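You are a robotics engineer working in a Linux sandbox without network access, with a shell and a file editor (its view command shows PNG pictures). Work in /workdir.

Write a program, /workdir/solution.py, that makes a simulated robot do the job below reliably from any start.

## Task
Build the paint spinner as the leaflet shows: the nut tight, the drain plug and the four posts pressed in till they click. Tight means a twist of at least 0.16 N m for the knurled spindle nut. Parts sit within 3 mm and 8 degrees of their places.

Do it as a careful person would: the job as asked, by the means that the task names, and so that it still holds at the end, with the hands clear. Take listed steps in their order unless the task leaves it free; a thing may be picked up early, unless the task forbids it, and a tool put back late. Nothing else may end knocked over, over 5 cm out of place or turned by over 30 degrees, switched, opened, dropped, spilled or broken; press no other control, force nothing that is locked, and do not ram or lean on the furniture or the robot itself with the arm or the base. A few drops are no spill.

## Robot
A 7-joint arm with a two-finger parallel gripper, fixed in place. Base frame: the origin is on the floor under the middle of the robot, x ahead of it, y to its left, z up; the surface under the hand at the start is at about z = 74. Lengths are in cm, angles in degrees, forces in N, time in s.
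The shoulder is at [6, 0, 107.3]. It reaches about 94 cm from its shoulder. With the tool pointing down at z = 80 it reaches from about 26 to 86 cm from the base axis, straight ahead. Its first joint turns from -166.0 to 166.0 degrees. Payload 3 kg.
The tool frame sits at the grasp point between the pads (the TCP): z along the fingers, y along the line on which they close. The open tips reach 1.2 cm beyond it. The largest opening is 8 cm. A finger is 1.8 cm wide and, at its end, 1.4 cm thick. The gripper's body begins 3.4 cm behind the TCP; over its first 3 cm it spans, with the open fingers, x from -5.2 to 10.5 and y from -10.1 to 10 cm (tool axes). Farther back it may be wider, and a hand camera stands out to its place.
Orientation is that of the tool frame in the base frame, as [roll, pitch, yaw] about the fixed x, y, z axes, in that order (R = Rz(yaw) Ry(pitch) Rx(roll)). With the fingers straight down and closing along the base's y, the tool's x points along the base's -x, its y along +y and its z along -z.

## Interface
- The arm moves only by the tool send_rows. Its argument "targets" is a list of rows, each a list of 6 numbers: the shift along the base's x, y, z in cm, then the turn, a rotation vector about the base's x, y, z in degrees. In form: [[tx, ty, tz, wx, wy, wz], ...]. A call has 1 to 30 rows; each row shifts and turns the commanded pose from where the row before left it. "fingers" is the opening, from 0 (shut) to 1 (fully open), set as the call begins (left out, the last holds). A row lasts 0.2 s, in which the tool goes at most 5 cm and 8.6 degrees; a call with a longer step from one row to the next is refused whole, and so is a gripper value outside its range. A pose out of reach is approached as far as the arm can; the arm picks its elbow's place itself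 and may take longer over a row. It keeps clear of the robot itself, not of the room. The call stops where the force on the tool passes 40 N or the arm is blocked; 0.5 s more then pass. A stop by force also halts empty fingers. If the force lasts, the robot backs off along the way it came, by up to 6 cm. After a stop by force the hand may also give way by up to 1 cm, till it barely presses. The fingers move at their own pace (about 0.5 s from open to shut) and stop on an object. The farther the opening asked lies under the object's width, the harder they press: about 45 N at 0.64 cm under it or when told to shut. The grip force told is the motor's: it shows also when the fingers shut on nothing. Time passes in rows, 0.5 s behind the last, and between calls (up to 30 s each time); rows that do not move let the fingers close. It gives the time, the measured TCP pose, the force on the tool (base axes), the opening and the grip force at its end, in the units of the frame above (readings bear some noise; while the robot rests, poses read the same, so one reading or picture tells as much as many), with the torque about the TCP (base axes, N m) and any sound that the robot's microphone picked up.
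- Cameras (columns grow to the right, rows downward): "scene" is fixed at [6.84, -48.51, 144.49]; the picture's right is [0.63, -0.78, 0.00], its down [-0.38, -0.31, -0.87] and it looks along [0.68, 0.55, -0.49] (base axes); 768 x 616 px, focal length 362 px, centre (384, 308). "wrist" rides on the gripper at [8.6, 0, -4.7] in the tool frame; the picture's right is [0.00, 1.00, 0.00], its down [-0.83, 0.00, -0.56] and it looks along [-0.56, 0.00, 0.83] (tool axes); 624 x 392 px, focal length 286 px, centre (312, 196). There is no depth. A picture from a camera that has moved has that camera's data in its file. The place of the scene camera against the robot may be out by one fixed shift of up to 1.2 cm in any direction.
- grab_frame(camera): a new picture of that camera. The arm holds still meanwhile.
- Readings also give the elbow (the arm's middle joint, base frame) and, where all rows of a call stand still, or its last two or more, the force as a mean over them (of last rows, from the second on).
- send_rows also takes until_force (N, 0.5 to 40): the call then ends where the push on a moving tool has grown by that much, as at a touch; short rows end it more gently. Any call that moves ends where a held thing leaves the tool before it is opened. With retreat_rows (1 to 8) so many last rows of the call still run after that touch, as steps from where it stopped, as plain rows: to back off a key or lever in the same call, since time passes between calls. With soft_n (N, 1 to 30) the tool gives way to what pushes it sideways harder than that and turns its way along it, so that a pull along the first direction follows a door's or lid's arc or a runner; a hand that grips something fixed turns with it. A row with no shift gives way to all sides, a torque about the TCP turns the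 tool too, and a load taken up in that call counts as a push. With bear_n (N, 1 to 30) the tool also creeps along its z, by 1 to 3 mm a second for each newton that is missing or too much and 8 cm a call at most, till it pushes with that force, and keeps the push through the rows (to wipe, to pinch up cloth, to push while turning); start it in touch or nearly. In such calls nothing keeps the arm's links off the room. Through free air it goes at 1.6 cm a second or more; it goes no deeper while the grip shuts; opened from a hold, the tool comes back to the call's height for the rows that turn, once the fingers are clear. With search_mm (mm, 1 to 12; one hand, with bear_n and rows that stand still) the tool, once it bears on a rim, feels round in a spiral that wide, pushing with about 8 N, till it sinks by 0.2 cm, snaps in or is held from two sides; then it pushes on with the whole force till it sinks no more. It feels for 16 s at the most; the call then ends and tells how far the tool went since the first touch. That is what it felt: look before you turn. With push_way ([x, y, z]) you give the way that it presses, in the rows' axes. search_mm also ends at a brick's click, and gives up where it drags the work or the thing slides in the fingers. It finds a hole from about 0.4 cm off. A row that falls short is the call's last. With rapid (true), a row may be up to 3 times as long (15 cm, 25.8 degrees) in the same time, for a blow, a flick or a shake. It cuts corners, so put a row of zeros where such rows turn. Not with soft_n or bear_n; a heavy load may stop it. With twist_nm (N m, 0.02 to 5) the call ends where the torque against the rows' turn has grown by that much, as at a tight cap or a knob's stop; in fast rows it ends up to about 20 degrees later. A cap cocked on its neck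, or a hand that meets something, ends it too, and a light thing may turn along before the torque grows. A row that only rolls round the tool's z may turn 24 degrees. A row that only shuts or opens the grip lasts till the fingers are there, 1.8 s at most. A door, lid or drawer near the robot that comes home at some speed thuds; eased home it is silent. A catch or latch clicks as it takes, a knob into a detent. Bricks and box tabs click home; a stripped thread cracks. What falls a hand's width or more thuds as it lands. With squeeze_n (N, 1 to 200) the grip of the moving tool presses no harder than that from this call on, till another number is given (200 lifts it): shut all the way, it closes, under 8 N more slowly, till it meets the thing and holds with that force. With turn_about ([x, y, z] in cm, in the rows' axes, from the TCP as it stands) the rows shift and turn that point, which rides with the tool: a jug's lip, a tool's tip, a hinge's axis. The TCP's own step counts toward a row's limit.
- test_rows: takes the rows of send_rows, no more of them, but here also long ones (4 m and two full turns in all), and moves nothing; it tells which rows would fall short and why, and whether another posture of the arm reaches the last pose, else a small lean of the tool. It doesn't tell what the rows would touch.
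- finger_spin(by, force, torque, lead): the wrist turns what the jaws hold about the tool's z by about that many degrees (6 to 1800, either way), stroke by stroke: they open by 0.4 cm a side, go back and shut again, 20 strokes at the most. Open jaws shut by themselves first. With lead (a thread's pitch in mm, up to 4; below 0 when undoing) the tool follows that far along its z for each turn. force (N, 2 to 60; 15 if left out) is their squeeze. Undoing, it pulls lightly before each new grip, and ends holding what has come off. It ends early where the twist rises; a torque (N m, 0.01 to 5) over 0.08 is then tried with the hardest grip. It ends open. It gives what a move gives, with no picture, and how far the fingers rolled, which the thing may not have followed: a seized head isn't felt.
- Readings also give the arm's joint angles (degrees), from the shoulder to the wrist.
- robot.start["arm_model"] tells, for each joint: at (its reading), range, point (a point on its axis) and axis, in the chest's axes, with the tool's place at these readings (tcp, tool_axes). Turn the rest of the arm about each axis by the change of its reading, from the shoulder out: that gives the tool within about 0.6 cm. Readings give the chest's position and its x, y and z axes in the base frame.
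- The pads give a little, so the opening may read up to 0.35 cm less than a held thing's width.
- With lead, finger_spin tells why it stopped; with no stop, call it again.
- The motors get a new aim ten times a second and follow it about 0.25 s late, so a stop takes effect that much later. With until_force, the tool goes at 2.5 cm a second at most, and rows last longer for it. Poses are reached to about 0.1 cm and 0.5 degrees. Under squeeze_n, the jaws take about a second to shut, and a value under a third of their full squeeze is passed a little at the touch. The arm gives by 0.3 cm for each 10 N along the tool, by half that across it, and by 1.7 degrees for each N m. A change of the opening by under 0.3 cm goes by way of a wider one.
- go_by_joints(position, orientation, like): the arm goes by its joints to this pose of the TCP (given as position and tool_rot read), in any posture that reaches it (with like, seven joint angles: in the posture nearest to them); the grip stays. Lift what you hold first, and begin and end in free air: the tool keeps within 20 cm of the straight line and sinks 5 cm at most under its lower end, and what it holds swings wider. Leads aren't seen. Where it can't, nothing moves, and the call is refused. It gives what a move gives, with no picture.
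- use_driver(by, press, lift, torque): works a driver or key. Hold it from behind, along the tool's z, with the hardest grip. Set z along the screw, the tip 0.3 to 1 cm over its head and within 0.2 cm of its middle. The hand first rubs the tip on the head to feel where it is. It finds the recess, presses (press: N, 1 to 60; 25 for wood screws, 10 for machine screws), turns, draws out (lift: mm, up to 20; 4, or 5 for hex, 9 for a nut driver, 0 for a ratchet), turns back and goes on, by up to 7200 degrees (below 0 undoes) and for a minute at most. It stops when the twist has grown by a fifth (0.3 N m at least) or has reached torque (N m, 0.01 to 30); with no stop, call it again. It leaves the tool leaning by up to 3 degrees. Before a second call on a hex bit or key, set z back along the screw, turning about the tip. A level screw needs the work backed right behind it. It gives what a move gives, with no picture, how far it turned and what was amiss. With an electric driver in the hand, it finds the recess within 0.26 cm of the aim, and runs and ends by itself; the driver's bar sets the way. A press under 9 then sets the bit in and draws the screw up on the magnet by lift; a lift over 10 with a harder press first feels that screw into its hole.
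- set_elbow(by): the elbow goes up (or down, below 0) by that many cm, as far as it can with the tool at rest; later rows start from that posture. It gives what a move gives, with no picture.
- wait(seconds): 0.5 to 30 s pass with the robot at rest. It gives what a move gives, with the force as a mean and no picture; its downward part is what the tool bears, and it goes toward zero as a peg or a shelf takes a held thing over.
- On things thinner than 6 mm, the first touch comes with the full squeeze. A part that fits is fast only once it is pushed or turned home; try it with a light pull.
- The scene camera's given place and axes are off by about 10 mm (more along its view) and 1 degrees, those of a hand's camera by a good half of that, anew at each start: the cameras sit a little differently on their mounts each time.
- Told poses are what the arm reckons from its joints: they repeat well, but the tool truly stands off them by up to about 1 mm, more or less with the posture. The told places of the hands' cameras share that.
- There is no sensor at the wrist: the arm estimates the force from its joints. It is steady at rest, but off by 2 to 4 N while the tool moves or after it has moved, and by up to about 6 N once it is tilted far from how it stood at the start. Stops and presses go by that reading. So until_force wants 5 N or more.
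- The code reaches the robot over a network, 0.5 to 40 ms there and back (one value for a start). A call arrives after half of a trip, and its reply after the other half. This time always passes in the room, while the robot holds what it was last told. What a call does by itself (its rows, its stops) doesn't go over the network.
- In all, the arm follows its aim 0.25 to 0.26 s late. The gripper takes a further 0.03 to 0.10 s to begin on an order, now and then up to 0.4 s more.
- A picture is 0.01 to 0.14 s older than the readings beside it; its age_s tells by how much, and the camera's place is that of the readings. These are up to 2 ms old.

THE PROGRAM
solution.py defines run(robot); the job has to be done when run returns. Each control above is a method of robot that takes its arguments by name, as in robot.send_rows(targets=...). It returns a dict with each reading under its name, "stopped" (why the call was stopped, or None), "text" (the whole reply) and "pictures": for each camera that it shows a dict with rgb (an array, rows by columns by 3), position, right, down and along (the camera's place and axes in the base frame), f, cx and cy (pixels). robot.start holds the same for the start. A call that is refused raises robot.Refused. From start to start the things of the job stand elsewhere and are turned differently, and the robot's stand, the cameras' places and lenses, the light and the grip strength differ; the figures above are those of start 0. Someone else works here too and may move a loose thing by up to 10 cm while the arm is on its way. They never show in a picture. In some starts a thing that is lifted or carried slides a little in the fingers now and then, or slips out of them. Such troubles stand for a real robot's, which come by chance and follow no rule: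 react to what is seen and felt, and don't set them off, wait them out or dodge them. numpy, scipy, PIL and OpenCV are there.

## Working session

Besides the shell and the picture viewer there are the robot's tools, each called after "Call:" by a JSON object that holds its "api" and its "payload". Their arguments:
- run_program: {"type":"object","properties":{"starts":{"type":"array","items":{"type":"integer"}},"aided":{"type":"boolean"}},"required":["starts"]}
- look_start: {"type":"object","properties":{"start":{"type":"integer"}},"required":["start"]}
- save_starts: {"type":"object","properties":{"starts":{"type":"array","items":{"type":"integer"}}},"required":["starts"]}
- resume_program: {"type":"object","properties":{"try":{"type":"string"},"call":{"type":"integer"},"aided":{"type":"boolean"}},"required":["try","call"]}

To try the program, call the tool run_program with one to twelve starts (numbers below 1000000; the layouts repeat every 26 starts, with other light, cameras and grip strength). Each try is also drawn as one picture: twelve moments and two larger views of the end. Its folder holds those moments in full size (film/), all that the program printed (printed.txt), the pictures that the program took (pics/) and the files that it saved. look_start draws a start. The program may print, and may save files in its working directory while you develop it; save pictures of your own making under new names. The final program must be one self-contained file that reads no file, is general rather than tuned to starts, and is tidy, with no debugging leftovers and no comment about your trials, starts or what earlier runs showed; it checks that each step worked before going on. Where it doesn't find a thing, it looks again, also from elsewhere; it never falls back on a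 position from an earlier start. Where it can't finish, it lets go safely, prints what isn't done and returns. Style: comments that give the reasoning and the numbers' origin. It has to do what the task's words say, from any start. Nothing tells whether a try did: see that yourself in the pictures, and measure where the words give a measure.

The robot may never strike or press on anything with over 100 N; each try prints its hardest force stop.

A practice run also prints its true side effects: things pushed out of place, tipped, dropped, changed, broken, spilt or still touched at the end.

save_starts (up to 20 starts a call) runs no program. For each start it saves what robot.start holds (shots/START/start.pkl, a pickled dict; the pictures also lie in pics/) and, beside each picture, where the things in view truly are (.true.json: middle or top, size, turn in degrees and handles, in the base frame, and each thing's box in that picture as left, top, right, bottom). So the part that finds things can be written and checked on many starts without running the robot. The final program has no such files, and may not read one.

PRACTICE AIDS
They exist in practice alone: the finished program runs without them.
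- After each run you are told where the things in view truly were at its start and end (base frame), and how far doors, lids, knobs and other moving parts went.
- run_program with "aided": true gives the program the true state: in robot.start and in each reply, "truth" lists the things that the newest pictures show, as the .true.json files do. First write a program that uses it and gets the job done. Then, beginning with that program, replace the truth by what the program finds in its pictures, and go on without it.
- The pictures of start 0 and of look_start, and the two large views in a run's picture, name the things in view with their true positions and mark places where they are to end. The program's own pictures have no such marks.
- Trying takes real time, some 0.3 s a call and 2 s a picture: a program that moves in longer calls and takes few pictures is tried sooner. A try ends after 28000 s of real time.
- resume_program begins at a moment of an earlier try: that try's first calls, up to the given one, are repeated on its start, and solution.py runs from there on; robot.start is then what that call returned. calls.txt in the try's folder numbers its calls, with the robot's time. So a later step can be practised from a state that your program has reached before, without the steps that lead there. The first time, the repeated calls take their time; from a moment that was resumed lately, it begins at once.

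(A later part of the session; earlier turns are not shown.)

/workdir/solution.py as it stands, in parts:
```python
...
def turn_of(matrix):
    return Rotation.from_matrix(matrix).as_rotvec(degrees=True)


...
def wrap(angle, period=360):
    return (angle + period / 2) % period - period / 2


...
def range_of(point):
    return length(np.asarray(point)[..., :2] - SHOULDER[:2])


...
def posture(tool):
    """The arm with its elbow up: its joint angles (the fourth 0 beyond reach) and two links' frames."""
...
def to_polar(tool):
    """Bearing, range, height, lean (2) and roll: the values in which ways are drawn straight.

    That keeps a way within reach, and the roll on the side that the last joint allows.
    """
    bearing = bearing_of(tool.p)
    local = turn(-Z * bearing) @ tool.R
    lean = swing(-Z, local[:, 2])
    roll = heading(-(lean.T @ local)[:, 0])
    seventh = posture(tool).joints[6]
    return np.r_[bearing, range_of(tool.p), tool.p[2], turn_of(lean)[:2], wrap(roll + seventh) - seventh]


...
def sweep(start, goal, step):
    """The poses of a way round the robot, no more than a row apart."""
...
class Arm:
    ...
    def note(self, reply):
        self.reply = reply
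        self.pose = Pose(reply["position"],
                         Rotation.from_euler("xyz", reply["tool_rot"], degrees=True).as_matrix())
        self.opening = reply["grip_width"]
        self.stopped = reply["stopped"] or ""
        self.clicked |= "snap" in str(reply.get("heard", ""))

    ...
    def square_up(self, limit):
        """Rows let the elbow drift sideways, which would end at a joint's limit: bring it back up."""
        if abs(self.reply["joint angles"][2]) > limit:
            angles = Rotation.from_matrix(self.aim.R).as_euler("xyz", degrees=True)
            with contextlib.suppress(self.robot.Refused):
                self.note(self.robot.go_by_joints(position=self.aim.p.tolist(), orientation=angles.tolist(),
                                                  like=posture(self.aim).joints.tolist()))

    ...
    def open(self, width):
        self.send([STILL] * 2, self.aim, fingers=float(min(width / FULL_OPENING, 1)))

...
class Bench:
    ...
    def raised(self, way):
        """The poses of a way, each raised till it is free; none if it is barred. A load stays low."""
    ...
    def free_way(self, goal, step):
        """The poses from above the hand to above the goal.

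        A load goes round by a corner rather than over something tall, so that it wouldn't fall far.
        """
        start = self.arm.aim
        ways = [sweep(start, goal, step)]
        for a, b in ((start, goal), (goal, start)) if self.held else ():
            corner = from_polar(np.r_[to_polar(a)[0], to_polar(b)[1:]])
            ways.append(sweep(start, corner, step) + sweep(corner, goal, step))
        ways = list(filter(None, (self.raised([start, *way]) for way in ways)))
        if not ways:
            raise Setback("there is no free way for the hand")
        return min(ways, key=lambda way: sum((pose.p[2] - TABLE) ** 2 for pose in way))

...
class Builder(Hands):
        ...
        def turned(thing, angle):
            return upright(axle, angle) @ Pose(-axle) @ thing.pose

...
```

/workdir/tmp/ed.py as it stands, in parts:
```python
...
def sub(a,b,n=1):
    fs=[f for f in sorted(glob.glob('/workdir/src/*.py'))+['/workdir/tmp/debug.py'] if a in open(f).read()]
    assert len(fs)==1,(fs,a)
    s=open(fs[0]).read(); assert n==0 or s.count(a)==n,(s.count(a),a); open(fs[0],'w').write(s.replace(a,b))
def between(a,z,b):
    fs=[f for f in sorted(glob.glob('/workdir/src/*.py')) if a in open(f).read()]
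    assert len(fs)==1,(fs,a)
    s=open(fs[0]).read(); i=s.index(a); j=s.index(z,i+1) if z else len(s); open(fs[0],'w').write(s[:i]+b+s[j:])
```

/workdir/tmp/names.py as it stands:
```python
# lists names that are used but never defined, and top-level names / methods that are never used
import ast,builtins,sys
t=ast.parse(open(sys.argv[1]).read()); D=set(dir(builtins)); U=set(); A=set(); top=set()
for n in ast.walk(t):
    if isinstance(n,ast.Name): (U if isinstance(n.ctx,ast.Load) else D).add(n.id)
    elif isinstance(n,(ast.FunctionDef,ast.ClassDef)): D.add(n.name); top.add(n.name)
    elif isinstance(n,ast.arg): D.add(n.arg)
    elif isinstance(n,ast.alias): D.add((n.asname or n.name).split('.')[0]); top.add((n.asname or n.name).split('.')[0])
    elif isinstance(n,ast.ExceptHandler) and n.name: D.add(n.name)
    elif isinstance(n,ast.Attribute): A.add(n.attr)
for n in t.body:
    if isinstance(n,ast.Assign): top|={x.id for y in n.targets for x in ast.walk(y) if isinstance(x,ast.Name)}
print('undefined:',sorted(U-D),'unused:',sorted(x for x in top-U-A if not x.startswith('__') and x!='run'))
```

```bash
cd /workdir && cat src/g_plan.py; cat tmp/mk.sh; cat tmp/res.py
```

```text
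# ---------------------------------------------------------------- room for the hand

# Boxes as (low corner, high corner), measured in pictures of the robot. Those of the hand are in
# the tool's frame and mirrored in y; a finger's y counts from its pad.
FINGER = np.array([[(-0.9, 0, -1), (0.9, 1.45, TIP)], [(-1.05, 0.3, -2), (1.05, 2.1, -0.8)],
                   [(-1.15, 0.9, -3.5), (1.15, 2.7, -1.8)]])
HAND = np.array([[(-2, -10.2, -6), (2, 10.2, -3.45)], [(-2.8, -10.3, -12), (2.8, 10.3, -6)],
                 [(-5.3, -1.8, -9), (0, 1.8, -4.9)], [(0, -0.7, -11), (9, 0.7, -6.5)],
                 [(-4, -9.6, -16.5), (4, 9.6, -11.8)], [(-4.5, -4.5, -21), (4.5, 4.5, -11.5)]])
CAMERA = np.array([[(-1.5, -1.5, -3.5), (1.5, 1.5, 0)]])
WRIST = np.array([[(-5, -5.7, -8), (9, 5.7, 5.2)]])
FOREARM_BOXES = np.array([[(-5.5, -13, -24), (5.5, -4, 5.5)], [(-6, -6, -40), (6, 6, -12)]])
TIGHTEST, AMPLE = 0.1, 0.7  # room that will just do, and room that leaves no doubt


def box_gap(boxes, points, rounding=0.0):
    """The least distance of the points from the boxes, whose edges are rounded with that radius."""
    points = np.ascontiguousarray(points.T)
    beyond = np.maximum(boxes[:, 0, :, None] - points, points - boxes[:, 1, :, None]) + rounding
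    return np.sqrt(np.sum(np.maximum(beyond, 0) ** 2, 1).min(initial=np.inf)) - rounding


def box_bottom(boxes, frame):
    """The height of the boxes' lowest corner."""
    return frame.p[2] + (boxes * frame.R[2]).min(1).sum(-1).min()


class Obstacles:
    """Things as points. Each counts as solid down to the table, so a free pose is free above too."""

    def __init__(self, things, lens):
        self.lens, layers = lens, [np.zeros((0, 3))]
        for thing in things:
            skin = thing.pose.out(thing.shape.skin)
            layers += [skin - Z * drop for drop in np.arange(0, 1 if thing.kind == "leaflet" else 15, 2)]
        points = np.vstack(layers)
        points = points[points[:, 2] > TABLE + 0.1]
        # One point in each small cell will do; the highest, since the hand comes from above.
        points = points[np.argsort(-points[:, 2])]
        self.points = points[np.unique(np.round(points / [0.15, 0.15, 1.5]), axis=0, return_index=True)[1]]
        self.tree = cKDTree(self.points)

    @functools.lru_cache(maxsize=1)
    def beside(self, tool):
        """The least gap round all but the fingers, and the points near those, in the tool's frame.

        Gaps count for less the less exactly that part of the robot is known.
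        """
        near = self.points[self.tree.query_ball_point(tool.out(-Z * 8), 17)]
        camera, arm, gaps = tool @ MOUNT @ self.lens.offset, posture(tool), []
        for boxes, rounding, frame, points, doubt in (
                (HAND, 0.5, tool, near, 1.5), (CAMERA, 0, camera, near, 1.5),
                (WRIST, 3, arm.wrist, self.points, 3), (FOREARM_BOXES, 3, arm.forearm, self.points, 3)):
            bottom = box_bottom(boxes, frame)
            gap = box_gap(boxes, frame.into(points[points[:, 2] > bottom - 1.5 * doubt]), rounding)
            gaps.append(min(bottom - TABLE, gap) / doubt)
        local = tool.into(near[length(near - tool.p) < 9])
        return min(gaps), np.where(Y > 0, abs(local), local)

    def room(self, tool, opening, closed):
        """The least gap round the robot while the fingers go between the two openings."""
        gap, points = self.beside(tool)
        return min(gap, box_gap(FINGER + np.outer([closed, opening], Y) / 2, points))

    def gap(self, shape, pose):
        return shape.gap(pose.into(self.points)).min(initial=np.inf)

    def covers(self, part):
        """Whether something lies on the part or hangs over it, by more than a fit may be off."""
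        overlap = min(part.shape.height / 4, 0.2)
        return any(self.gap(part.shape, part.pose.shifted(Z * lift)) < -overlap for lift in np.arange(0.6, 5, 0.1))

    def cost(self, tool, opening, closed):
        """How awkward the pose is: 0 if easy, endless if it can't be taken."""
        effort = strain(tool)
        room = self.room(tool, opening, closed) if effort < np.inf else 0
        return effort + 5 * max(AMPLE - room, 0) ** 2 if room >= TIGHTEST else np.inf


# ---------------------------------------------------------------- choosing grips

# Where a part is held: its wall's stretch along its axis, a point in that stretch, and how far
# beyond the TCP that point lies. The fingertips have to stay above what the part is set on.
Hold = collections.namedtuple("Hold", "low high point depth")
HOLDS = {
    "bowl": Hold(2, 5, 3.6, 0),
    "plug": Hold(0.5, 2.7, 2.5, 0.35),
    "sleeve": Hold(0, 1.5, 0.75, 0.45),
    "bearing": Hold(0, 1, 0.5, 0.45),
    "shield": Hold(0, 0.8, 0.4, 0.45),
    "hub": Hold(0, 1.6, 1.2, 0.3),
    "red arm": Hold(0, 0.8, 0.4, 0.85),
    "yellow arm": Hold(0, 0.8, 0.4, 0.85),
    "washer": Hold(0, 0.2, 0.1, 0.75),
    "nut": Hold(0, 1.4, 0.9, 0.45),
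    "red post": Hold(0.7, 4.1, 3.3, 0),
    "yellow post": Hold(0.7, 3.3, 2.6, 0),
}
LEANS = (-2.5, 2.5, *range(-60, 61, 5))
PLAY = 0.9  # how much wider than a part the fingers open

# tool is the hand's pose as it takes the part, and grip is that pose in the part's frame.
Plan = collections.namedtuple("Plan", "cost tool grip width opening")
NO_PLAN = Plan(np.inf, None, None, 0, 0)


def alike(kind, pose):
    """The poses in which the part would be just as it is in this one."""
    step = 180 if "arm" in kind else 90 if kind == "hub" else 10
    if step == 10:
        pose = Pose(pose.p, turn(Z * heading(pose.axis)) @ turn(Y * pose.tilt))
    flips = [Pose()] + [SHAPES[kind].flip] * (kind in REVERSIBLE)
    return [pose @ flip @ upright(0 * Z, spin) for flip in flips for spin in range(0, 360, step)]


def pinches(kind, pose):
    """Where and along what the fingers may close on a part in this pose, with a cost for each."""
    middle, (along, across, axis) = pose.out(Z * HOLDS[kind].point), pose.R.T
    if kind == "bowl":
        return [(middle + BOWL_WALL * across, side * across, 0) for side in (1, -1)]
    ways = [(middle, turn(axis * spin) @ across, 0) for spin in range(0, 90 if kind == "hub" else 1, 10)]
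    if SHAPES[kind].height < 1 and abs(across[2]) > 0.15 and abs(along[2]) < 0.25:
        # A plate that lies aslant can also be held by its edges: good enough to lay it down elsewhere.
        lower_edge = middle - Z * min(abs(across[2]), 0.5) * SHAPES[kind].corners[0][:, 1].max()
        ways.append((lower_edge, unit(np.cross(Z, along)), 0.5 + 2 * abs(across[2])))
        if abs(across[2]) > 0.95:
            ways.append((middle + Z * 0.5, axis, 3.5))  # on edge in a slot of the stand, only its top is free
    # An arm that lies face down is best taken at one end, and turned over on the other.
    # Otherwise a hold far from the middle is a last resort, as the arm may droop in it.
    offs = {0: 0, 1: 0.3, 2: 0.6, 3.5: 1.05, 5.5: 5, 7: 6} if "arm" in kind else {0: 0}
    if "arm" in kind and pose.tilt > 160:
        offs[ARM_HOLE] = 2.4
    if "arm" in kind and abs(across[2]) > 0.15:
        del offs[0]  # a pad that came to lie on the square hole would just fit it, and stick
    return [(point + off * along, way, cost + offs[abs(off)] + 4 * abs(way[2]))
            for off in sorted({side * off for off in offs for side in (1, -1)})
            for point, way, cost in ways if abs(way[2]) < 0.25]


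def grips(part, cover):
    """Yields a plan, its surroundings not yet weighed, for each way in which the part can be held."""
    hold, thin, floor = HOLDS[part.kind], is_flat_washer(part), max(part.lowest, TABLE)
    for pose in alike(part.kind, part.pose):
        if part.kind in REVERSIBLE and pose.tilt > 100:
            continue
        wall = np.outer(np.linspace(hold.low, hold.high, 12) - hold.point, pose.axis)
        for point, across, cost in pinches(part.kind, pose):
            down = unit(across * across[2] - Z)
            plumb = np.c_[np.cross(across, down), across, down]
            width = 0.35 if part.kind == "bowl" else np.ptp(pose.out(part.shape.corners[0]) @ across)
            # The pads have to cover the part's wall, and by more where its weight has leverage.
            margin = cover * (0.1 if thin else 0.25 + 0.016 * length((point - part.centre) * LEVEL))
            for lean, aside in itertools.product(LEANS, (0,) if part.shape.ball > 4 else (0, 0.5, -0.5)):
                R = plumb @ turn(Y * lean)
                tool = Pose(point - R @ [aside, 0, hold.depth], R)
                tips = TIP * -R[2, 2] + 0.9 * abs(R[2, 0]) + (width / 2 + 2) * abs(R[2, 1])
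                tool.p[2] = max(tool.p[2], floor + tips + (0.02 if thin else 0.18))
                x, _, z = tool.into(point + wall).T
                if np.min([0.9 - abs(x), TIP - z, z + 1], 0).max() > margin:
                    # Two middling leans, where it is taken and where it is set upright, beat one large one.
                    leans = np.array([abs(lean), np.degrees(np.arccos(np.clip(-tool.axis @ pose.axis, -1, 1)))]) / 80
                    yield Plan(cost + leans.sum() + 2 * leans @ leans + 2 * abs(aside),
                               tool.shifted(Z * 0.2 * thin), pose.inverse() @ tool, width, width)


def best_target(grip, width, targets, obstacles, limit=np.inf):
    """Of the targets, each a cost and a pose of the part, the cheapest for this grip under the limit."""
    options = []
    for cost, pose in targets:
        tool = pose @ grip
        if tool.axis[2] < 0.1:
            # The wrist's roll costs a little, which keeps the camera on the robot's side.
            options.append((cost + abs(wrap(heading(tool.R[:, 1]) - 90 - bearing_of(tool.p))) / 600, tool, pose))
    best = np.inf, None
    for cost, tool, pose in sorted(options, key=first):
        if cost >= min(limit, best[0]):
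            break
        best = min(best, (cost + obstacles.cost(tool, width + PLAY, width), pose), key=first)
    return best


def plan(part, targets_for, obstacles, cover=1):
    """The best grip in which the part can be both taken and brought to one of that grip's targets."""
    best, endings = NO_PLAN, {}
    if obstacles.covers(part):
        return best
    for cost, tool, grip, width, _ in sorted(grips(part, cover), key=first):
        if cost >= best.cost:
            break
        key = tuple(np.round(np.r_[grip.p, grip.R.ravel()], 2))
        if cost + endings.get(key, 0) >= best.cost:
            continue
        taking, opening = min((extra + obstacles.cost(tool, width + play, width), width + play)
                              for play, extra in ((2 * PLAY, 0), (PLAY, 0.2), (PLAY / 2, 1)))
        if key not in endings and cost + taking < best.cost:
            endings[key] = best_target(grip, width, targets_for(grip), obstacles, best.cost - cost)[0]
        best = min(best, Plan(cost + taking + endings.get(key, np.inf), tool, grip, width, opening), key=first)
    return best


def resting(kind, spot, grip):
    """Targets on the table: upright, or as nearly so as the hand can come in this grip.

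    A pin let go aslant would topple and roll (a post from 7 degrees on, the plug from 19), so it is
    either stood up or laid down. The shield, or an arm held by its end, may be stood on edge,
    halfway to being turned over.
    """
    targets, hinge = [], unit(np.cross(grip.axis, -Z) + 1e-6 * Y)
    at_end = abs(grip.p[0]) > ARM_HOLE
    pivot = -X * ARM_END * np.sign(grip.p[0]) * at_end
    if kind in PEGS:
        tilts = (0, 90, 105, 120) + (4, 8, 12) * (kind == "plug")
    else:
        tilts = range(0, 90, 10) if at_end else (*range(0, 190, 10), 95)
    for tilt in tilts:
        R = turn(hinge * tilt)
        part = Thing(kind).put((pivot - R @ pivot) * LEVEL, R)
        if at_end or not part.is_on_edge or kind == "shield" and 90 <= tilt <= 100:
            cost = (tilt > 0) + tilt / 15
            targets += [(cost, upright(spot - Z * part.lowest, yaw) @ part.pose) for yaw in range(0, 360, 20)]
    return targets


cd /workdir; cat src/*.py > tmp/clean.py; python tmp/names.py tmp/clean.py; cat src/*.py tmp/debug.py > solution.py; python -c "import solution"; rm -rf __pycache__; date
# python tmp/res.py <run> <n> '<code using self>' : solution.py that restores the state of picture n, then runs the code
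import sys,pickle,base64,zlib,os,numpy as np
d='/workdir/runs/'+sys.argv[1]; r=[r for r in pickle.load(open(d+'/rec.pkl','rb')) if r['n']<=int(sys.argv[2])][-1]
r['table']=pickle.load(open(d+'/table.pkl','rb')); r.pop('truth')
os.system('sh /workdir/tmp/mk.sh')
open('/workdir/solution.py','a').write('''
import base64,zlib
def _build(self):
    r=pickle.loads(zlib.decompress(base64.b64decode(%r)))
    self.arm.lens.set(r['lens']); self.arm.lens.table_tint=r['tint']; self.table=r['table']; self.back=r['back']
    for k in ('fixtures','built','loose','missing'): setattr(self,k,[Thing(a,Pose(p,R)) for a,p,R in r[k]])
    self.foot=self.built[0]
    def P(kind): return next(p for p in self.missing+self.loose if p.kind==kind)
    self.home=self.foot.pose.p; self.bowl_is_turned=len(self.built)>2; self.nut_is_tight=len(self.built)>10
    def go(n,again=1):
        for k in range(n):
            if length(self.foot.pose.p - self.home) > 1: self.insist(lambda _: self.move_foot(self.home))
            if not self.undone() or not self.insist(lambda a: self.advance(a+(again and not k))): return
    def drop(kind,r,az,h=17,lean=0):
        part=P(kind); self.pick(part,plan(part,self.put_aside(part),self.obstacles(part)))
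        p=self.home+toward(self.back+az)*r+Z*h
        self.travel(Pose(p,turn(Y*lean)@self.arm.aim.R)); self.arm.open(8); self.held=None; self.lose(part); _log('!!! DROPPED',kind,p)
    exec(%r,dict(globals(),self=self,P=P,go=go,drop=drop))
Builder.build=_build
'''%(base64.b64encode(zlib.compress(pickle.dumps(r))),sys.argv[3]))
```

```bash
cd /workdir && cat tmp/ed.py; grep -n "to_polar\|sweep(\|from_polar" src/*.py tmp/debug.py
```

```text
import glob
def sub(a,b,n=1):
    fs=[f for f in sorted(glob.glob('/workdir/src/*.py'))+['/workdir/tmp/debug.py'] if a in open(f).read()]
    assert len(fs)==1,(fs,a)
    s=open(fs[0]).read(); assert n==0 or s.count(a)==n,(s.count(a),a); open(fs[0],'w').write(s.replace(a,b))
def between(a,z,b):
    fs=[f for f in sorted(glob.glob('/workdir/src/*.py')) if a in open(f).read()]
    assert len(fs)==1,(fs,a)
    s=open(fs[0]).read(); i=s.index(a); j=s.index(z,i+1) if z else len(s); open(fs[0],'w').write(s[:i]+b+s[j:])
src/f_motion.py:76:def to_polar(tool):
src/f_motion.py:89:def from_polar(v):
src/f_motion.py:93:def sweep(start, goal, step):
src/f_motion.py:95:    a, b = to_polar(start), to_polar(goal)
src/f_motion.py:99:    return [from_polar(a + d * (k + 1) / n) for k in range(n)]
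src/h_bench.py:113:        ways = [sweep(start, goal, step)]
src/h_bench.py:115:            corner = from_polar(np.r_[to_polar(a)[0], to_polar(b)[1:]])
src/h_bench.py:116:            ways.append(sweep(start, corner, step) + sweep(corner, goal, step))
src/h_bench.py:149:        for yaw, lean in sides if to_polar(self.arm.aim)[5] < 0 else sides[::-1]:
```

```bash
cd /workdir && python - <<'E'
exec(open('tmp/ed.py').read())
sub('def to_polar(tool):','def to_polar(tool, joints):')
sub("and the roll on the side that the last joint allows.","and the roll on the side to which the last joint is turned.")
sub("""    seventh = posture(tool).joints[6]
    return np.r_[bearing, range_of(tool.p), tool.p[2], turn_of(lean)[:2], wrap(roll + seventh) - seventh]
""","""    return np.r_[bearing, range_of(tool.p), tool.p[2], turn_of(lean)[:2], wrap(roll + joints[6]) - joints[6]]
""")
sub('''def sweep(start, goal, step):
    """The poses of a way round the robot, no more than a row apart."""
    a, b = to_polar(start), to_polar(goal)
''','''def sweep(a, b, step):
    """The poses of a way round the robot, whose ends are given in polar values, no more than a row apart."""
''')
between("        start = self.arm.aim\n        ways = [sweep(","        if not ways:",'''        start, end = to_polar(self.arm.aim, self.arm.joints), to_polar(goal, posture(goal).joints)
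        ways = [sweep(start, end, step)]
        for corner in (np.r_[start[0], end[1:]], np.r_[end[0], start[1:]]) if self.held else ():
            ways.append(sweep(start, corner, step) + sweep(corner, end, step))
        ways = list(filter(None, (self.raised([self.arm.aim, *way]) for way in ways)))
''')
sub("to_polar(self.arm.aim)[5] < 0","to_polar(self.arm.aim, self.arm.joints)[5] < 0")
sub('''        self.opening = reply["grip_width"]
''','''        self.joints, self.opening = reply["joint angles"], reply["grip_width"]
''')
sub('abs(self.reply["joint angles"][2]) > limit','abs(self.joints[2]) > limit')
E
grep -n "reply" src/*.py; tail -c 900 runs/074_start310/solution.py | tail -4; cat tmp/debug.py
```

```text
src/f_motion.py:125:    def note(self, reply):
src/f_motion.py:126:        self.reply = reply
src/f_motion.py:127:        self.pose = Pose(reply["position"],
src/f_motion.py:128:                         Rotation.from_euler("xyz", reply["tool_rot"], degrees=True).as_matrix())
src/f_motion.py:129:        self.joints, self.opening = reply["joint angles"], reply["grip_width"]
src/f_motion.py:130:        self.stopped = reply["stopped"] or ""
src/f_motion.py:131:        self.clicked |= "snap" in str(reply.get("heard", ""))
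src/i_job.py:602:        torque, yaw = arm.reply["torque"][2], arm.pose.yaw
src/i_job.py:604:        return min(torque - arm.reply["torque"][2], wrap(yaw - arm.pose.yaw) / WRIST_GIVE)
        p=self.home+toward(self.back+az)*r+Z*h
        self.travel(Pose(p,turn(Y*lean)@self.arm.aim.R)); self.arm.open(8); self.held=None; self.lose(part); _log('!!! DROPPED',kind,p)
    exec('\nfor p in list(self.loose): self.lose(p); p.pose=Pose()\nself.search(self.views_of_table(1), self.table)\nself.stranded=far=max(self.loose,key=lambda p: range_of(p.centre))\nfor _ in range(3):\n    if range_of(far.centre)>75: self.insist(lambda a: (self.inspect(far), self.shift(far)))',dict(globals(),self=self,P=P,go=go,drop=drop))
Builder.build=_build


# ======== development layer: logs only
import sys, pickle, time, traceback, builtins
np.set_printoptions(precision=2, suppress=True, linewidth=220)
_out = open('out.txt', 'w'); _calls = open('io.txt', 'w'); _rec = []; _S = dict(n=0, depth=0, truth={}, job=None, t0=time.process_time(), clock=0)
_KIND={'splash bowl':'bowl','spacer sleeve':'sleeve','ball bearing':'bearing','paint shield':'shield','spinner hub':'hub','wide washer':'washer','red spinner arm':'red arm','yellow spinner arm':'yellow arm','drain plug':'plug','red canvas post':'red post','yellow canvas post':'yellow post','knurled spindle nut':'nut','cast spinner foot':'foot','leaflet':'leaflet'}
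def _log(*a): builtins.print('%4d'%_S['n']+'  '*_S['depth'], *a, file=_out, flush=True)
def print(*a): _log('!!!', *a, traceback.format_exc() if 'no sense' in a[0] else '')
def _vs(t):
    c=[q for q in _S['truth'].get(t.kind,[])]
    if not c: return f'{t.kind} {t.centre} tilt {t.pose.tilt:.0f}'
    q=min(c,key=lambda q:length(t.centre-q['centre']))
    y=f" yaw {wrap(t.pose.yaw-q['yaw'],90):.0f}" if 'arm' in t.kind or t.kind=='hub' else ''
    return f"{t.kind} true {q['centre']} err {t.centre-q['centre']} tilt {t.pose.tilt:.0f}/{q['tilt']}{y}"
class _Spy:
    def __init__(s, r): s.r=r; s.start=r.start; s.Refused=r.Refused
    def __getattr__(s, name):
        def call(**k):
            try: o=getattr(s.r,name)(**k)
            except s.Refused as e:
                _log('REFUSED',name,str(e)[:150]); raise
            _S['n']+=1; _S['clock']=o.get('clock',_S['clock'])
            if name=='grab_frame':
                T={}
                for t in o.get('truth',[]): T.setdefault(_KIND.get(t['name']),[]).append(t)
                _S['truth'].update(T); _S['last']=T
                return o
            a={x:(np.round(np.sum(v,0),2).tolist(),len(v)) if x=='targets' else v for x,v in k.items() if x not in('like','position','orientation')}
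            builtins.print(_S['n'],name[:6],a,'->',o['clock'],o['position'],o['tool_rot'],'F',o['force'],'T',o['torque'],'w',o['grip_width'],o['finger_force'],'j',np.round(o['joint angles']).astype(int).tolist(),o['stopped'] or '',o.get('heard',''),file=_calls,flush=True)
            if o['stopped'] or o.get('heard') or name=='finger_spin': _log('~',name,o['position'],'F',o['force'],'w',o['grip_width'],o.get('heard',''),o.get('fingers rolled',''),(o['stopped'] or '')[:150])
            return o
        return call
def _wrap(cls,name,after=None):
    f=getattr(cls,name)
    def g(self,*a,**k):
        _log(name,*[x.kind if isinstance(x,Thing) else f'cost {x.cost:.1f} lean {angle_between(x.tool.axis,-Z):.0f}/{angle_between(x.grip.axis,-Z):.0f} play {x.opening-x.width:.1f} at {x.tool.p}' if isinstance(x,Plan) else x for x in a if isinstance(x,(Thing,Plan,str,int))]) if not after or name in('survey',) else 0
        _S['depth']+=1
        try: r=f(self,*a,**k)
        finally: _S['depth']-=1
        if after: after(self,r,*a)
        return r
    setattr(cls,name,g)
_look=Arm.look
def _look2(self):
    v=_look(self); j=_S['job']; f=sys._getframe(); tags=[]
    while f:
        if f.f_code.co_name not in('g','_look2','look','insist','build','run'): tags.append(f.f_code.co_name)
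        f=f.f_back
    P=lambda p:None if p is None else (p.p,p.R)
    L=lambda ts:[(t.kind,*P(t.pose)) for t in ts]
    _rec.append(dict(n=_S['n'],tags=tags[:5],lens=self.lens.values,tint=self.lens.table_tint,opening=self.opening,tool=P(self.pose),truth=_S.get('last'),
        fixtures=L(j.fixtures),built=L(j.built),loose=L(without(j.loose,j.held)),missing=L(j.missing),held=j.held and j.held.kind,grip=P(j.grip),back=j.back))
    return v
Arm.look=_look2
_support=support
def support(thing,views,screens):
    s=_support(thing,views,screens); name=sys._getframe(1).f_code.co_name
    if name not in('judge','fit_from','<lambda>','<genexpr>','<listcomp>'): _log(name,'support %.2f'%s,_vs(thing))
    return s
for _n in ('pick','set_down','shift','nudge','rake','lay_flat'): _wrap(Hands,_n)
for _n in ('mount','turn_bowl','tighten','make_room','retrieve','loosen','bring_out'): _wrap(Builder,_n)
_wrap(Bench,'seek'); _wrap(Builder,'twist',lambda s,r:_log('twist %.2f'%r))
_wrap(Bench,'is_there',lambda s,r,p:_log('inspected' if r else '!!! NOT THERE',_vs(p)))
_wrap(Bench,'lose',lambda s,r,p:sys._getframe(2).f_code.co_name in('sits','is_there') or _log('LOSE',sys._getframe(2).f_code.co_name,_vs(p)))
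def _peek(cls,name):
    f=getattr(cls,name)
    def g(self,*a):
        if _S['truth']:
            self.arm.look()
            if self.held.kind in _S['last']: _log('grip: held',_vs(self.held))
        return f(self,*a)
    setattr(cls,name,g)
_peek(Builder,'lower'); _peek(Builder,'click_in'); _wrap(Builder,'move_foot',lambda s,r,*p:_log('foot now',_vs(s.foot)))
def _sat(s,r,p): _log('sits' if r else '!!! SITS NOT',_vs(p),'| foot',s.foot.pose.p[:2],*[_vs(t).split('err')[-1] for t in s.built if 'arm' in t.kind and 'post' in p.kind])
_wrap(Builder,'sits',_sat)
def _surveyed(s,r,a):
    _log('lens',s.arm.lens.values,'missing',[t.kind for t in s.missing],'cpu %.0f'%(time.process_time()-_S['t0']))
    for t in s.built+s.loose:
        c=_S['truth'].get(t.kind)
        if t.kind=='foot' or t.pose.tilt>2 or c and min(length(t.centre-q['centre']) for q in c)>.16: _log('  ',_vs(t))
_wrap(Bench,'survey',_surveyed)
_init=Bench.__init__
def _init2(self,robot): _S['job']=self; _init(self,robot)
Bench.__init__=_init2
_run=run
def run(robot):
    try: _run(_Spy(robot))
    except Exception: _log('!!! CRASH',traceback.format_exc())
    finally:
        pickle.dump(_rec,open('rec.pkl','wb')); pickle.dump(_S['job'].table,open('table.pkl','wb'))
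        _log('END clock',_S['clock'],'cpu %.0f'%(time.process_time()-_S['t0']),'pictures',len(_rec))
```

```bash
cd /workdir && python tmp/res.py 069_start310 318 '
for p in list(self.loose): self.lose(p); p.pose=Pose()
self.search(self.views_of_table(1), self.table)
self.stranded=far=max(self.loose,key=lambda p: range_of(p.centre))
for _ in range(3):
    if range_of(far.centre)>75: self.insist(lambda a: (self.inspect(far), self.shift(far)))'
```

```text
undefined: [] unused: []
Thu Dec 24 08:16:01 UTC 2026
```

Call:
{"api": "resume_program", "payload": {"try": "068_start310", "call": 929, "aided": true}}

```text
start 310: the program ran to its end; ended at 2255 s after 198 calls; force stops 0; side effects: none; picture: runs/075_start310/film.png
truly, at the start (base frame, cm): splash bowl middle [56.4, 59.6, 76.5], turned 120.0 degrees; spacer sleeve middle [82.2, -10.3, 74.7], turned 91.0 degrees; ball bearing middle [44.8, 0.2, 74.5], turned -149.0 degrees; paint shield middle [53.8, -10.8, 74.6], turned 157.0 degrees; spinner hub middle [71.9, -3.1, 75.6], turned -103.0 degrees; wide washer middle [74.4, -12.2, 74.1], turned -109.0 degrees; red spinner arm middle [69.2, 10.2, 75.8], turned 3.0 degrees; yellow spinner arm middle [69.5, 4.1, 75.8], turned -8.0 degrees; drain plug middle [53.4, 10.6, 75.3], turned -143.0 degrees; red canvas post middle [46.8, 27.0, 76.0], turned 128.0 degrees; red canvas post middle [52.4, 27.0, 76.0], turned -16.0 degrees; yellow canvas post middle [43.1, 27.3, 75.6], turned -83.0 degrees; yellow canvas post middle [81.3, 11.9, 75.6], turned 67.0 degrees; knurled spindle nut middle [82.7, -2.2, 74.7], turned -53.0 degrees
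truly, at the end (base frame, cm): splash bowl middle [69.0, 33.1, 78.5], turned -92.0 degrees; spacer sleeve middle [69.0, 32.9, 80.9], turned 121.0 degrees; paint shield middle [69.0, 33.0, 83.3], turned -173.0 degrees; spinner hub middle [69.0, 32.9, 85.6], turned 179.0 degrees; red spinner arm middle [84.6, -13.8, 74.4], turned -80.0 degrees; yellow spinner arm middle [61.0, -8.0, 74.4], turned 14.0 degrees; drain plug middle [59.6, 33.4, 77.3], turned -144.0 degrees; red canvas post middle [42.6, 37.9, 76.0], turned -172.0 degrees; red canvas post middle [49.8, 51.0, 76.0], turned 55.0 degrees; yellow canvas post middle [43.1, 27.3, 75.6], turned -83.0 degrees; yellow canvas post middle [86.8, 8.7, 74.7], turned 173.0 degrees; knurled spindle nut middle [42.7, 46.1, 74.7], turned 107.0 degrees; cast spinner foot middle [69.0, 33.0, 81.4], turned -90.0 degrees
```

```bash
cd /workdir && cut -c1-200 runs/075_start310/out.txt | grep -v "support" | head -80; grep -n "" runs/075_start310/io.txt | sed -n 42,60p | cut -c1-260
```

```text
   0 LOSE <module> red arm [69.22 10.14 75.82] tilt 0
   0 LOSE <module> yellow arm [69.56  4.05 75.81] tilt 0
   0 LOSE <module> nut [82.72 -2.23 74.7 ] tilt 0
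   0 LOSE <module> red post [46.8  27.01 76.05] tilt 0
   0 LOSE <module> red post [52.36 26.93 76.05] tilt 0
   0 LOSE <module> yellow post [43.07 27.27 75.65] tilt 0
   0 LOSE <module> yellow post [81.33 11.82 75.65] tilt 0
   0 LOSE <module> washer [ 74.47 -12.24  74.1 ] tilt 0
  34 inspected yellow post true [103.6, 2.9, 74.8] err [ 0.02 -0.14  0.02] tilt 90/90
  34 shift yellow post
  34   nudge yellow post
  34   rake yellow post
  44     inspected red arm true [85.9, -12.6, 74.4] err [-0.03  0.01  0.01] tilt 0/0 yaw 0
  51     inspected yellow arm true [61.0, -8.0, 74.4] err [ 0.01 -0.08  0.04] tilt 180/180 yaw -0
  51     pick red arm cost 13.4 lean 40/40 play 1.8 at [ 78.32 -12.63  75.66]
  76     set_down
  90         LOSE look yellow post true [91.5, 6.9, 74.8] err [-1.87 -4.54  0.02] tilt 90/90
  96       inspected red arm true [84.6, -13.8, 74.4] err [ 0.01 -0.07 -0.02] tilt 1/0 yaw 0
  96     LOSE find_again yellow post true [91.5, 6.9, 74.8] err [-1.87 -4.54  0.02] tilt 90/90
  96     seek yellow post
 117       inspected yellow post true [91.5, 6.9, 74.8] err [-0.04 -0.04 -0.01] tilt 91/90
 130 inspected yellow post true [91.5, 6.9, 74.8] err [-0.05 -0.04 -0.02] tilt 91/90
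 130 shift yellow post
 130   nudge yellow post
 139     LOSE find_again yellow post true [91.5, 6.9, 74.8] err [-0.05 -0.04 -0.02] tilt 91/90
 139     seek yellow post
 159       inspected yellow post true [88.3, 8.5, 74.8] err [-0.02 -0.03 -0.03] tilt 91/90
 168 inspected yellow post true [88.3, 8.5, 74.8] err [-0.02 -0.02 -0.02] tilt 90/90
 168 shift yellow post
 168   nudge yellow post
 175     LOSE find_again yellow post true [88.3, 8.5, 74.8] err [-0.02 -0.02 -0.02] tilt 90/90
 175     seek yellow post
 195       inspected yellow post true [86.8, 8.7, 74.7] err [-0.03 -0.03  0.05] tilt 90/90
 198 !!! Not done: red arm not in place, yellow arm not in place, washer not in place, nut not in place, red post not in place, red post not in place, yellow post not in place, yellow post not in plac
 198 END clock 2255.4 cpu 46 pictures 48
42:63 send_r {'targets': ([0.0, 0.0, 2.0, 0.0, 0.0, 0.0], 7), 'until_force': 15} -> 2046.0 [78.31, -12.61, 77.77] [179.9, -39.7, 0.5] F [-4.3, -0.3, -0.8] T [-0.04, -0.32, -0.11] w 2.75 25.9 j [-6, 53, 3, 88, 100, 1, 75]  
43:64 send_r {'targets': ([0.0, 0.0, 3.84, 0.0, 0.0, 0.0], 4)} -> 2047.5 [78.3, -12.64, 81.63] [179.7, -40.0, 0.5] F [-3.4, 0.9, -1.1] T [-0.02, -0.22, -0.44] w 2.75 25.3 j [-6, 48, 3, 92, 92, 1, 83]  
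44:65 send_r {'targets': ([2.82, 2.54, 8.0, -43.22, 2.9, 55.89], 10)} -> 2050.1 [81.13, -10.11, 89.52] [145.1, -12.0, 74.6] F [-3.7, 0.5, 0.4] T [-0.12, -0.18, -0.4] w 2.75 24.9 j [4, 41, -9, 98, 54, 9, 57]  
45:66 send_r {'targets': ([2.73, 2.75, 7.0, -39.92, 2.29, 58.42], 10)} -> 2052.6 [83.88, -7.34, 96.52] [157.2, 24.3, 136.8] F [-4.4, -1.5, -0.9] T [0.09, -0.35, -0.02] w 2.75 25.4 j [3, 36, -9, 94, 25, 19, 14]  
46:67 send_r {'targets': ([2.63, 2.95, 0.0, -36.49, 1.98, 60.72], 10)} -> 2055.1 [86.55, -4.46, 96.53] [-164.5, 25.3, -143.9] F [-3.8, 1.6, -1.3] T [-0.23, -0.37, -0.39] w 2.75 25.2 j [-6, 41, 3, 85, 4, 25, -40]  
47:68 send_r {'targets': ([2.51, 3.14, -5.0, -32.96, 1.98, 62.78], 10)} -> 2057.7 [89.02, -1.29, 91.52] [-154.7, -4.6, -77.8] F [-2.0, -0.5, 0.3] T [0.17, -0.15, -0.39] w 2.75 25.1 j [-10, 52, 13, 73, -13, 31, -98]  
48:69 go_by_ {} -> 2058.8 [89.03, -1.3, 91.47] [-154.5, -4.9, -77.6] F [-2.9, 0.5, 0.6] T [0.01, -0.22, -0.26] w 2.75 24.8 j [-1, 51, 0, 73, 2, 30, -106]  
49:70 send_r {'targets': ([2.39, 3.33, -5.0, -29.39, 2.29, 64.59], 10)} -> 2061.5 [91.41, 2.04, 86.51] [-176.9, -22.3, -6.4] F [-3.3, -0.2, -0.4] T [-0.04, -0.38, -0.09] w 2.75 25.4 j [-6, 64, 13, 56, -16, 39, -166]  
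50:71 go_by_ {} -> 2062.5 [91.39, 2.08, 86.47] [-176.9, -22.2, -5.9] F [-3.2, 0.1, 0.7] T [-0.02, -0.29, -0.22] w 2.75 25.1 j [0, 63, 2, 56, -2, 38, -173]  
51:72 send_r {'targets': ([0.23, 0.34, 0.0, -2.74, 0.26, 6.55], 1)} -> 2063.2 [91.67, 2.45, 86.46] [-180.0, -22.2, 1.6] F [-3.5, -0.8, -0.1] T [0.12, -0.46, -0.05] w 2.75 25.7 j [0, 64, 3, 54, -4, 39, -178]  
52:73 send_r {'targets': ([0.0, -0.0, 1.14, 0.0, -0.0, -0.0], 1)} -> 2064.1 [91.6, 2.44, 87.56] [-180.0, -22.2, 1.5] F [-3.0, -0.4, -0.3] T [0.03, -0.34, -0.1] w 2.75 24.9 j [0, 63, 3, 55, -4, 40, -178]  
53:74 send_r {'targets': ([0.0, 0.0, -6.0, 0.0, 0.0, 0.0], 21), 'until_force': 6} -> 2068.8 [91.61, 2.41, 81.54] [-180.0, -22.2, 1.5] F [-4.7, -0.5, -1.6] T [0.17, -0.59, -0.08] w 2.75 25.8 j [0, 70, 3, 51, -4, 37, -178]  
54:75 send_r {'targets': ([-8.93, -0.25, 0.0, 0.0, 0.0, 0.0], 30), 'until_force': 12} -> 2075.4 [82.67, 2.09, 81.58] [-180.0, -22.2, 1.5] F [-3.4, 1.9, -1.5] T [-0.21, -0.25, -0.19] w 2.75 25.0 j [-1, 50, 2, 89, -4, 18, -177]  
55:76 send_r {'targets': ([-5.06, -0.14, 0.0, 0.0, 0.0, 0.0], 17), 'until_force': 12} -> 2079.3 [77.55, 1.95, 81.54] [-180.0, -22.2, 1.5] F [-3.2, 0.9, -2.1] T [0.02, -0.36, -0.01] w 2.75 25.7 j [-1, 43, 2, 104, -6, 11, -176]  
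56:77 send_r {'targets': ([0.0, 0.0, 4.86, 0.0, 0.0, 0.0], 5)} -> 2081.0 [77.52, 1.96, 86.39] [-180.0, -22.2, 1.5] F [-3.5, 0.9, -2.1] T [-0.05, -0.38, -0.21] w 2.75 25.2 j [-2, 37, 4, 105, -6, 16, -176]  
57:78 send_r {'targets': ([3.43, -4.78, 0.0, -8.43, -1.79, -48.87], 10)} -> 2083.5 [80.96, -2.92, 86.39] [173.8, -26.7, -45.1] F [-2.6, 0.5, -2.2] T [-0.11, -0.31, 0.06] w 2.75 25.1 j [23, 48, -27, 89, -9, 34, -121]  
58:79 go_by_ {} -> 2085.0 [81.1, -2.75, 86.5] [173.5, -26.5, -44.8] F [-3.3, 1.6, -1.9] T [-0.07, -0.28, -0.16] w 2.75 24.8 j [1, 45, 0, 86, -38, 41, -105]  
59:80 send_r {'targets': ([2.21, -3.61, -4.0, -9.96, -10.75, -31.42], 7)} -> 2087.0 [83.26, -6.33, 82.57] [-179.6, -40.2, -80.3] F [-2.3, 3.0, -3.1] T [-0.36, -0.12, -0.07] w 2.75 25.8 j [10, 60, -11, 68, -38, 55, -73]  
60:81 send_r {'targets': ([0.0, -0.0, -0.86, 0.0, 0.0, 0.0], 1)} -> 2087.7 [83.27, -6.36, 81.69] [-179.7, -40.2, -80.2] F [-1.7, 2.4, -2.6] T [-0.29, -0.32, 0.16] w 2.75 24.3 j [10, 61, -11, 67, -38, 55, -72]  
```

```bash
cd /workdir && cp -r src tmp/src_075 && sh tmp/mk.sh && awk 'length>120' tmp/clean.py | wc -l; cat tmp/sb.sh
```

```text
undefined: [] unused: []
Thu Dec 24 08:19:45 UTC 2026
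0
cd /workdir; for d in runs/$1*; do echo "== ${d#runs/} $(tail -1 $d/out.txt)"; grep -E '!!!|passed its limit|REFUSED|Traceback' $d/out.txt | grep -v 'is built' | sed 's/ \+/ /g' | cut -c1-110 | head -${2:-8}; done
```

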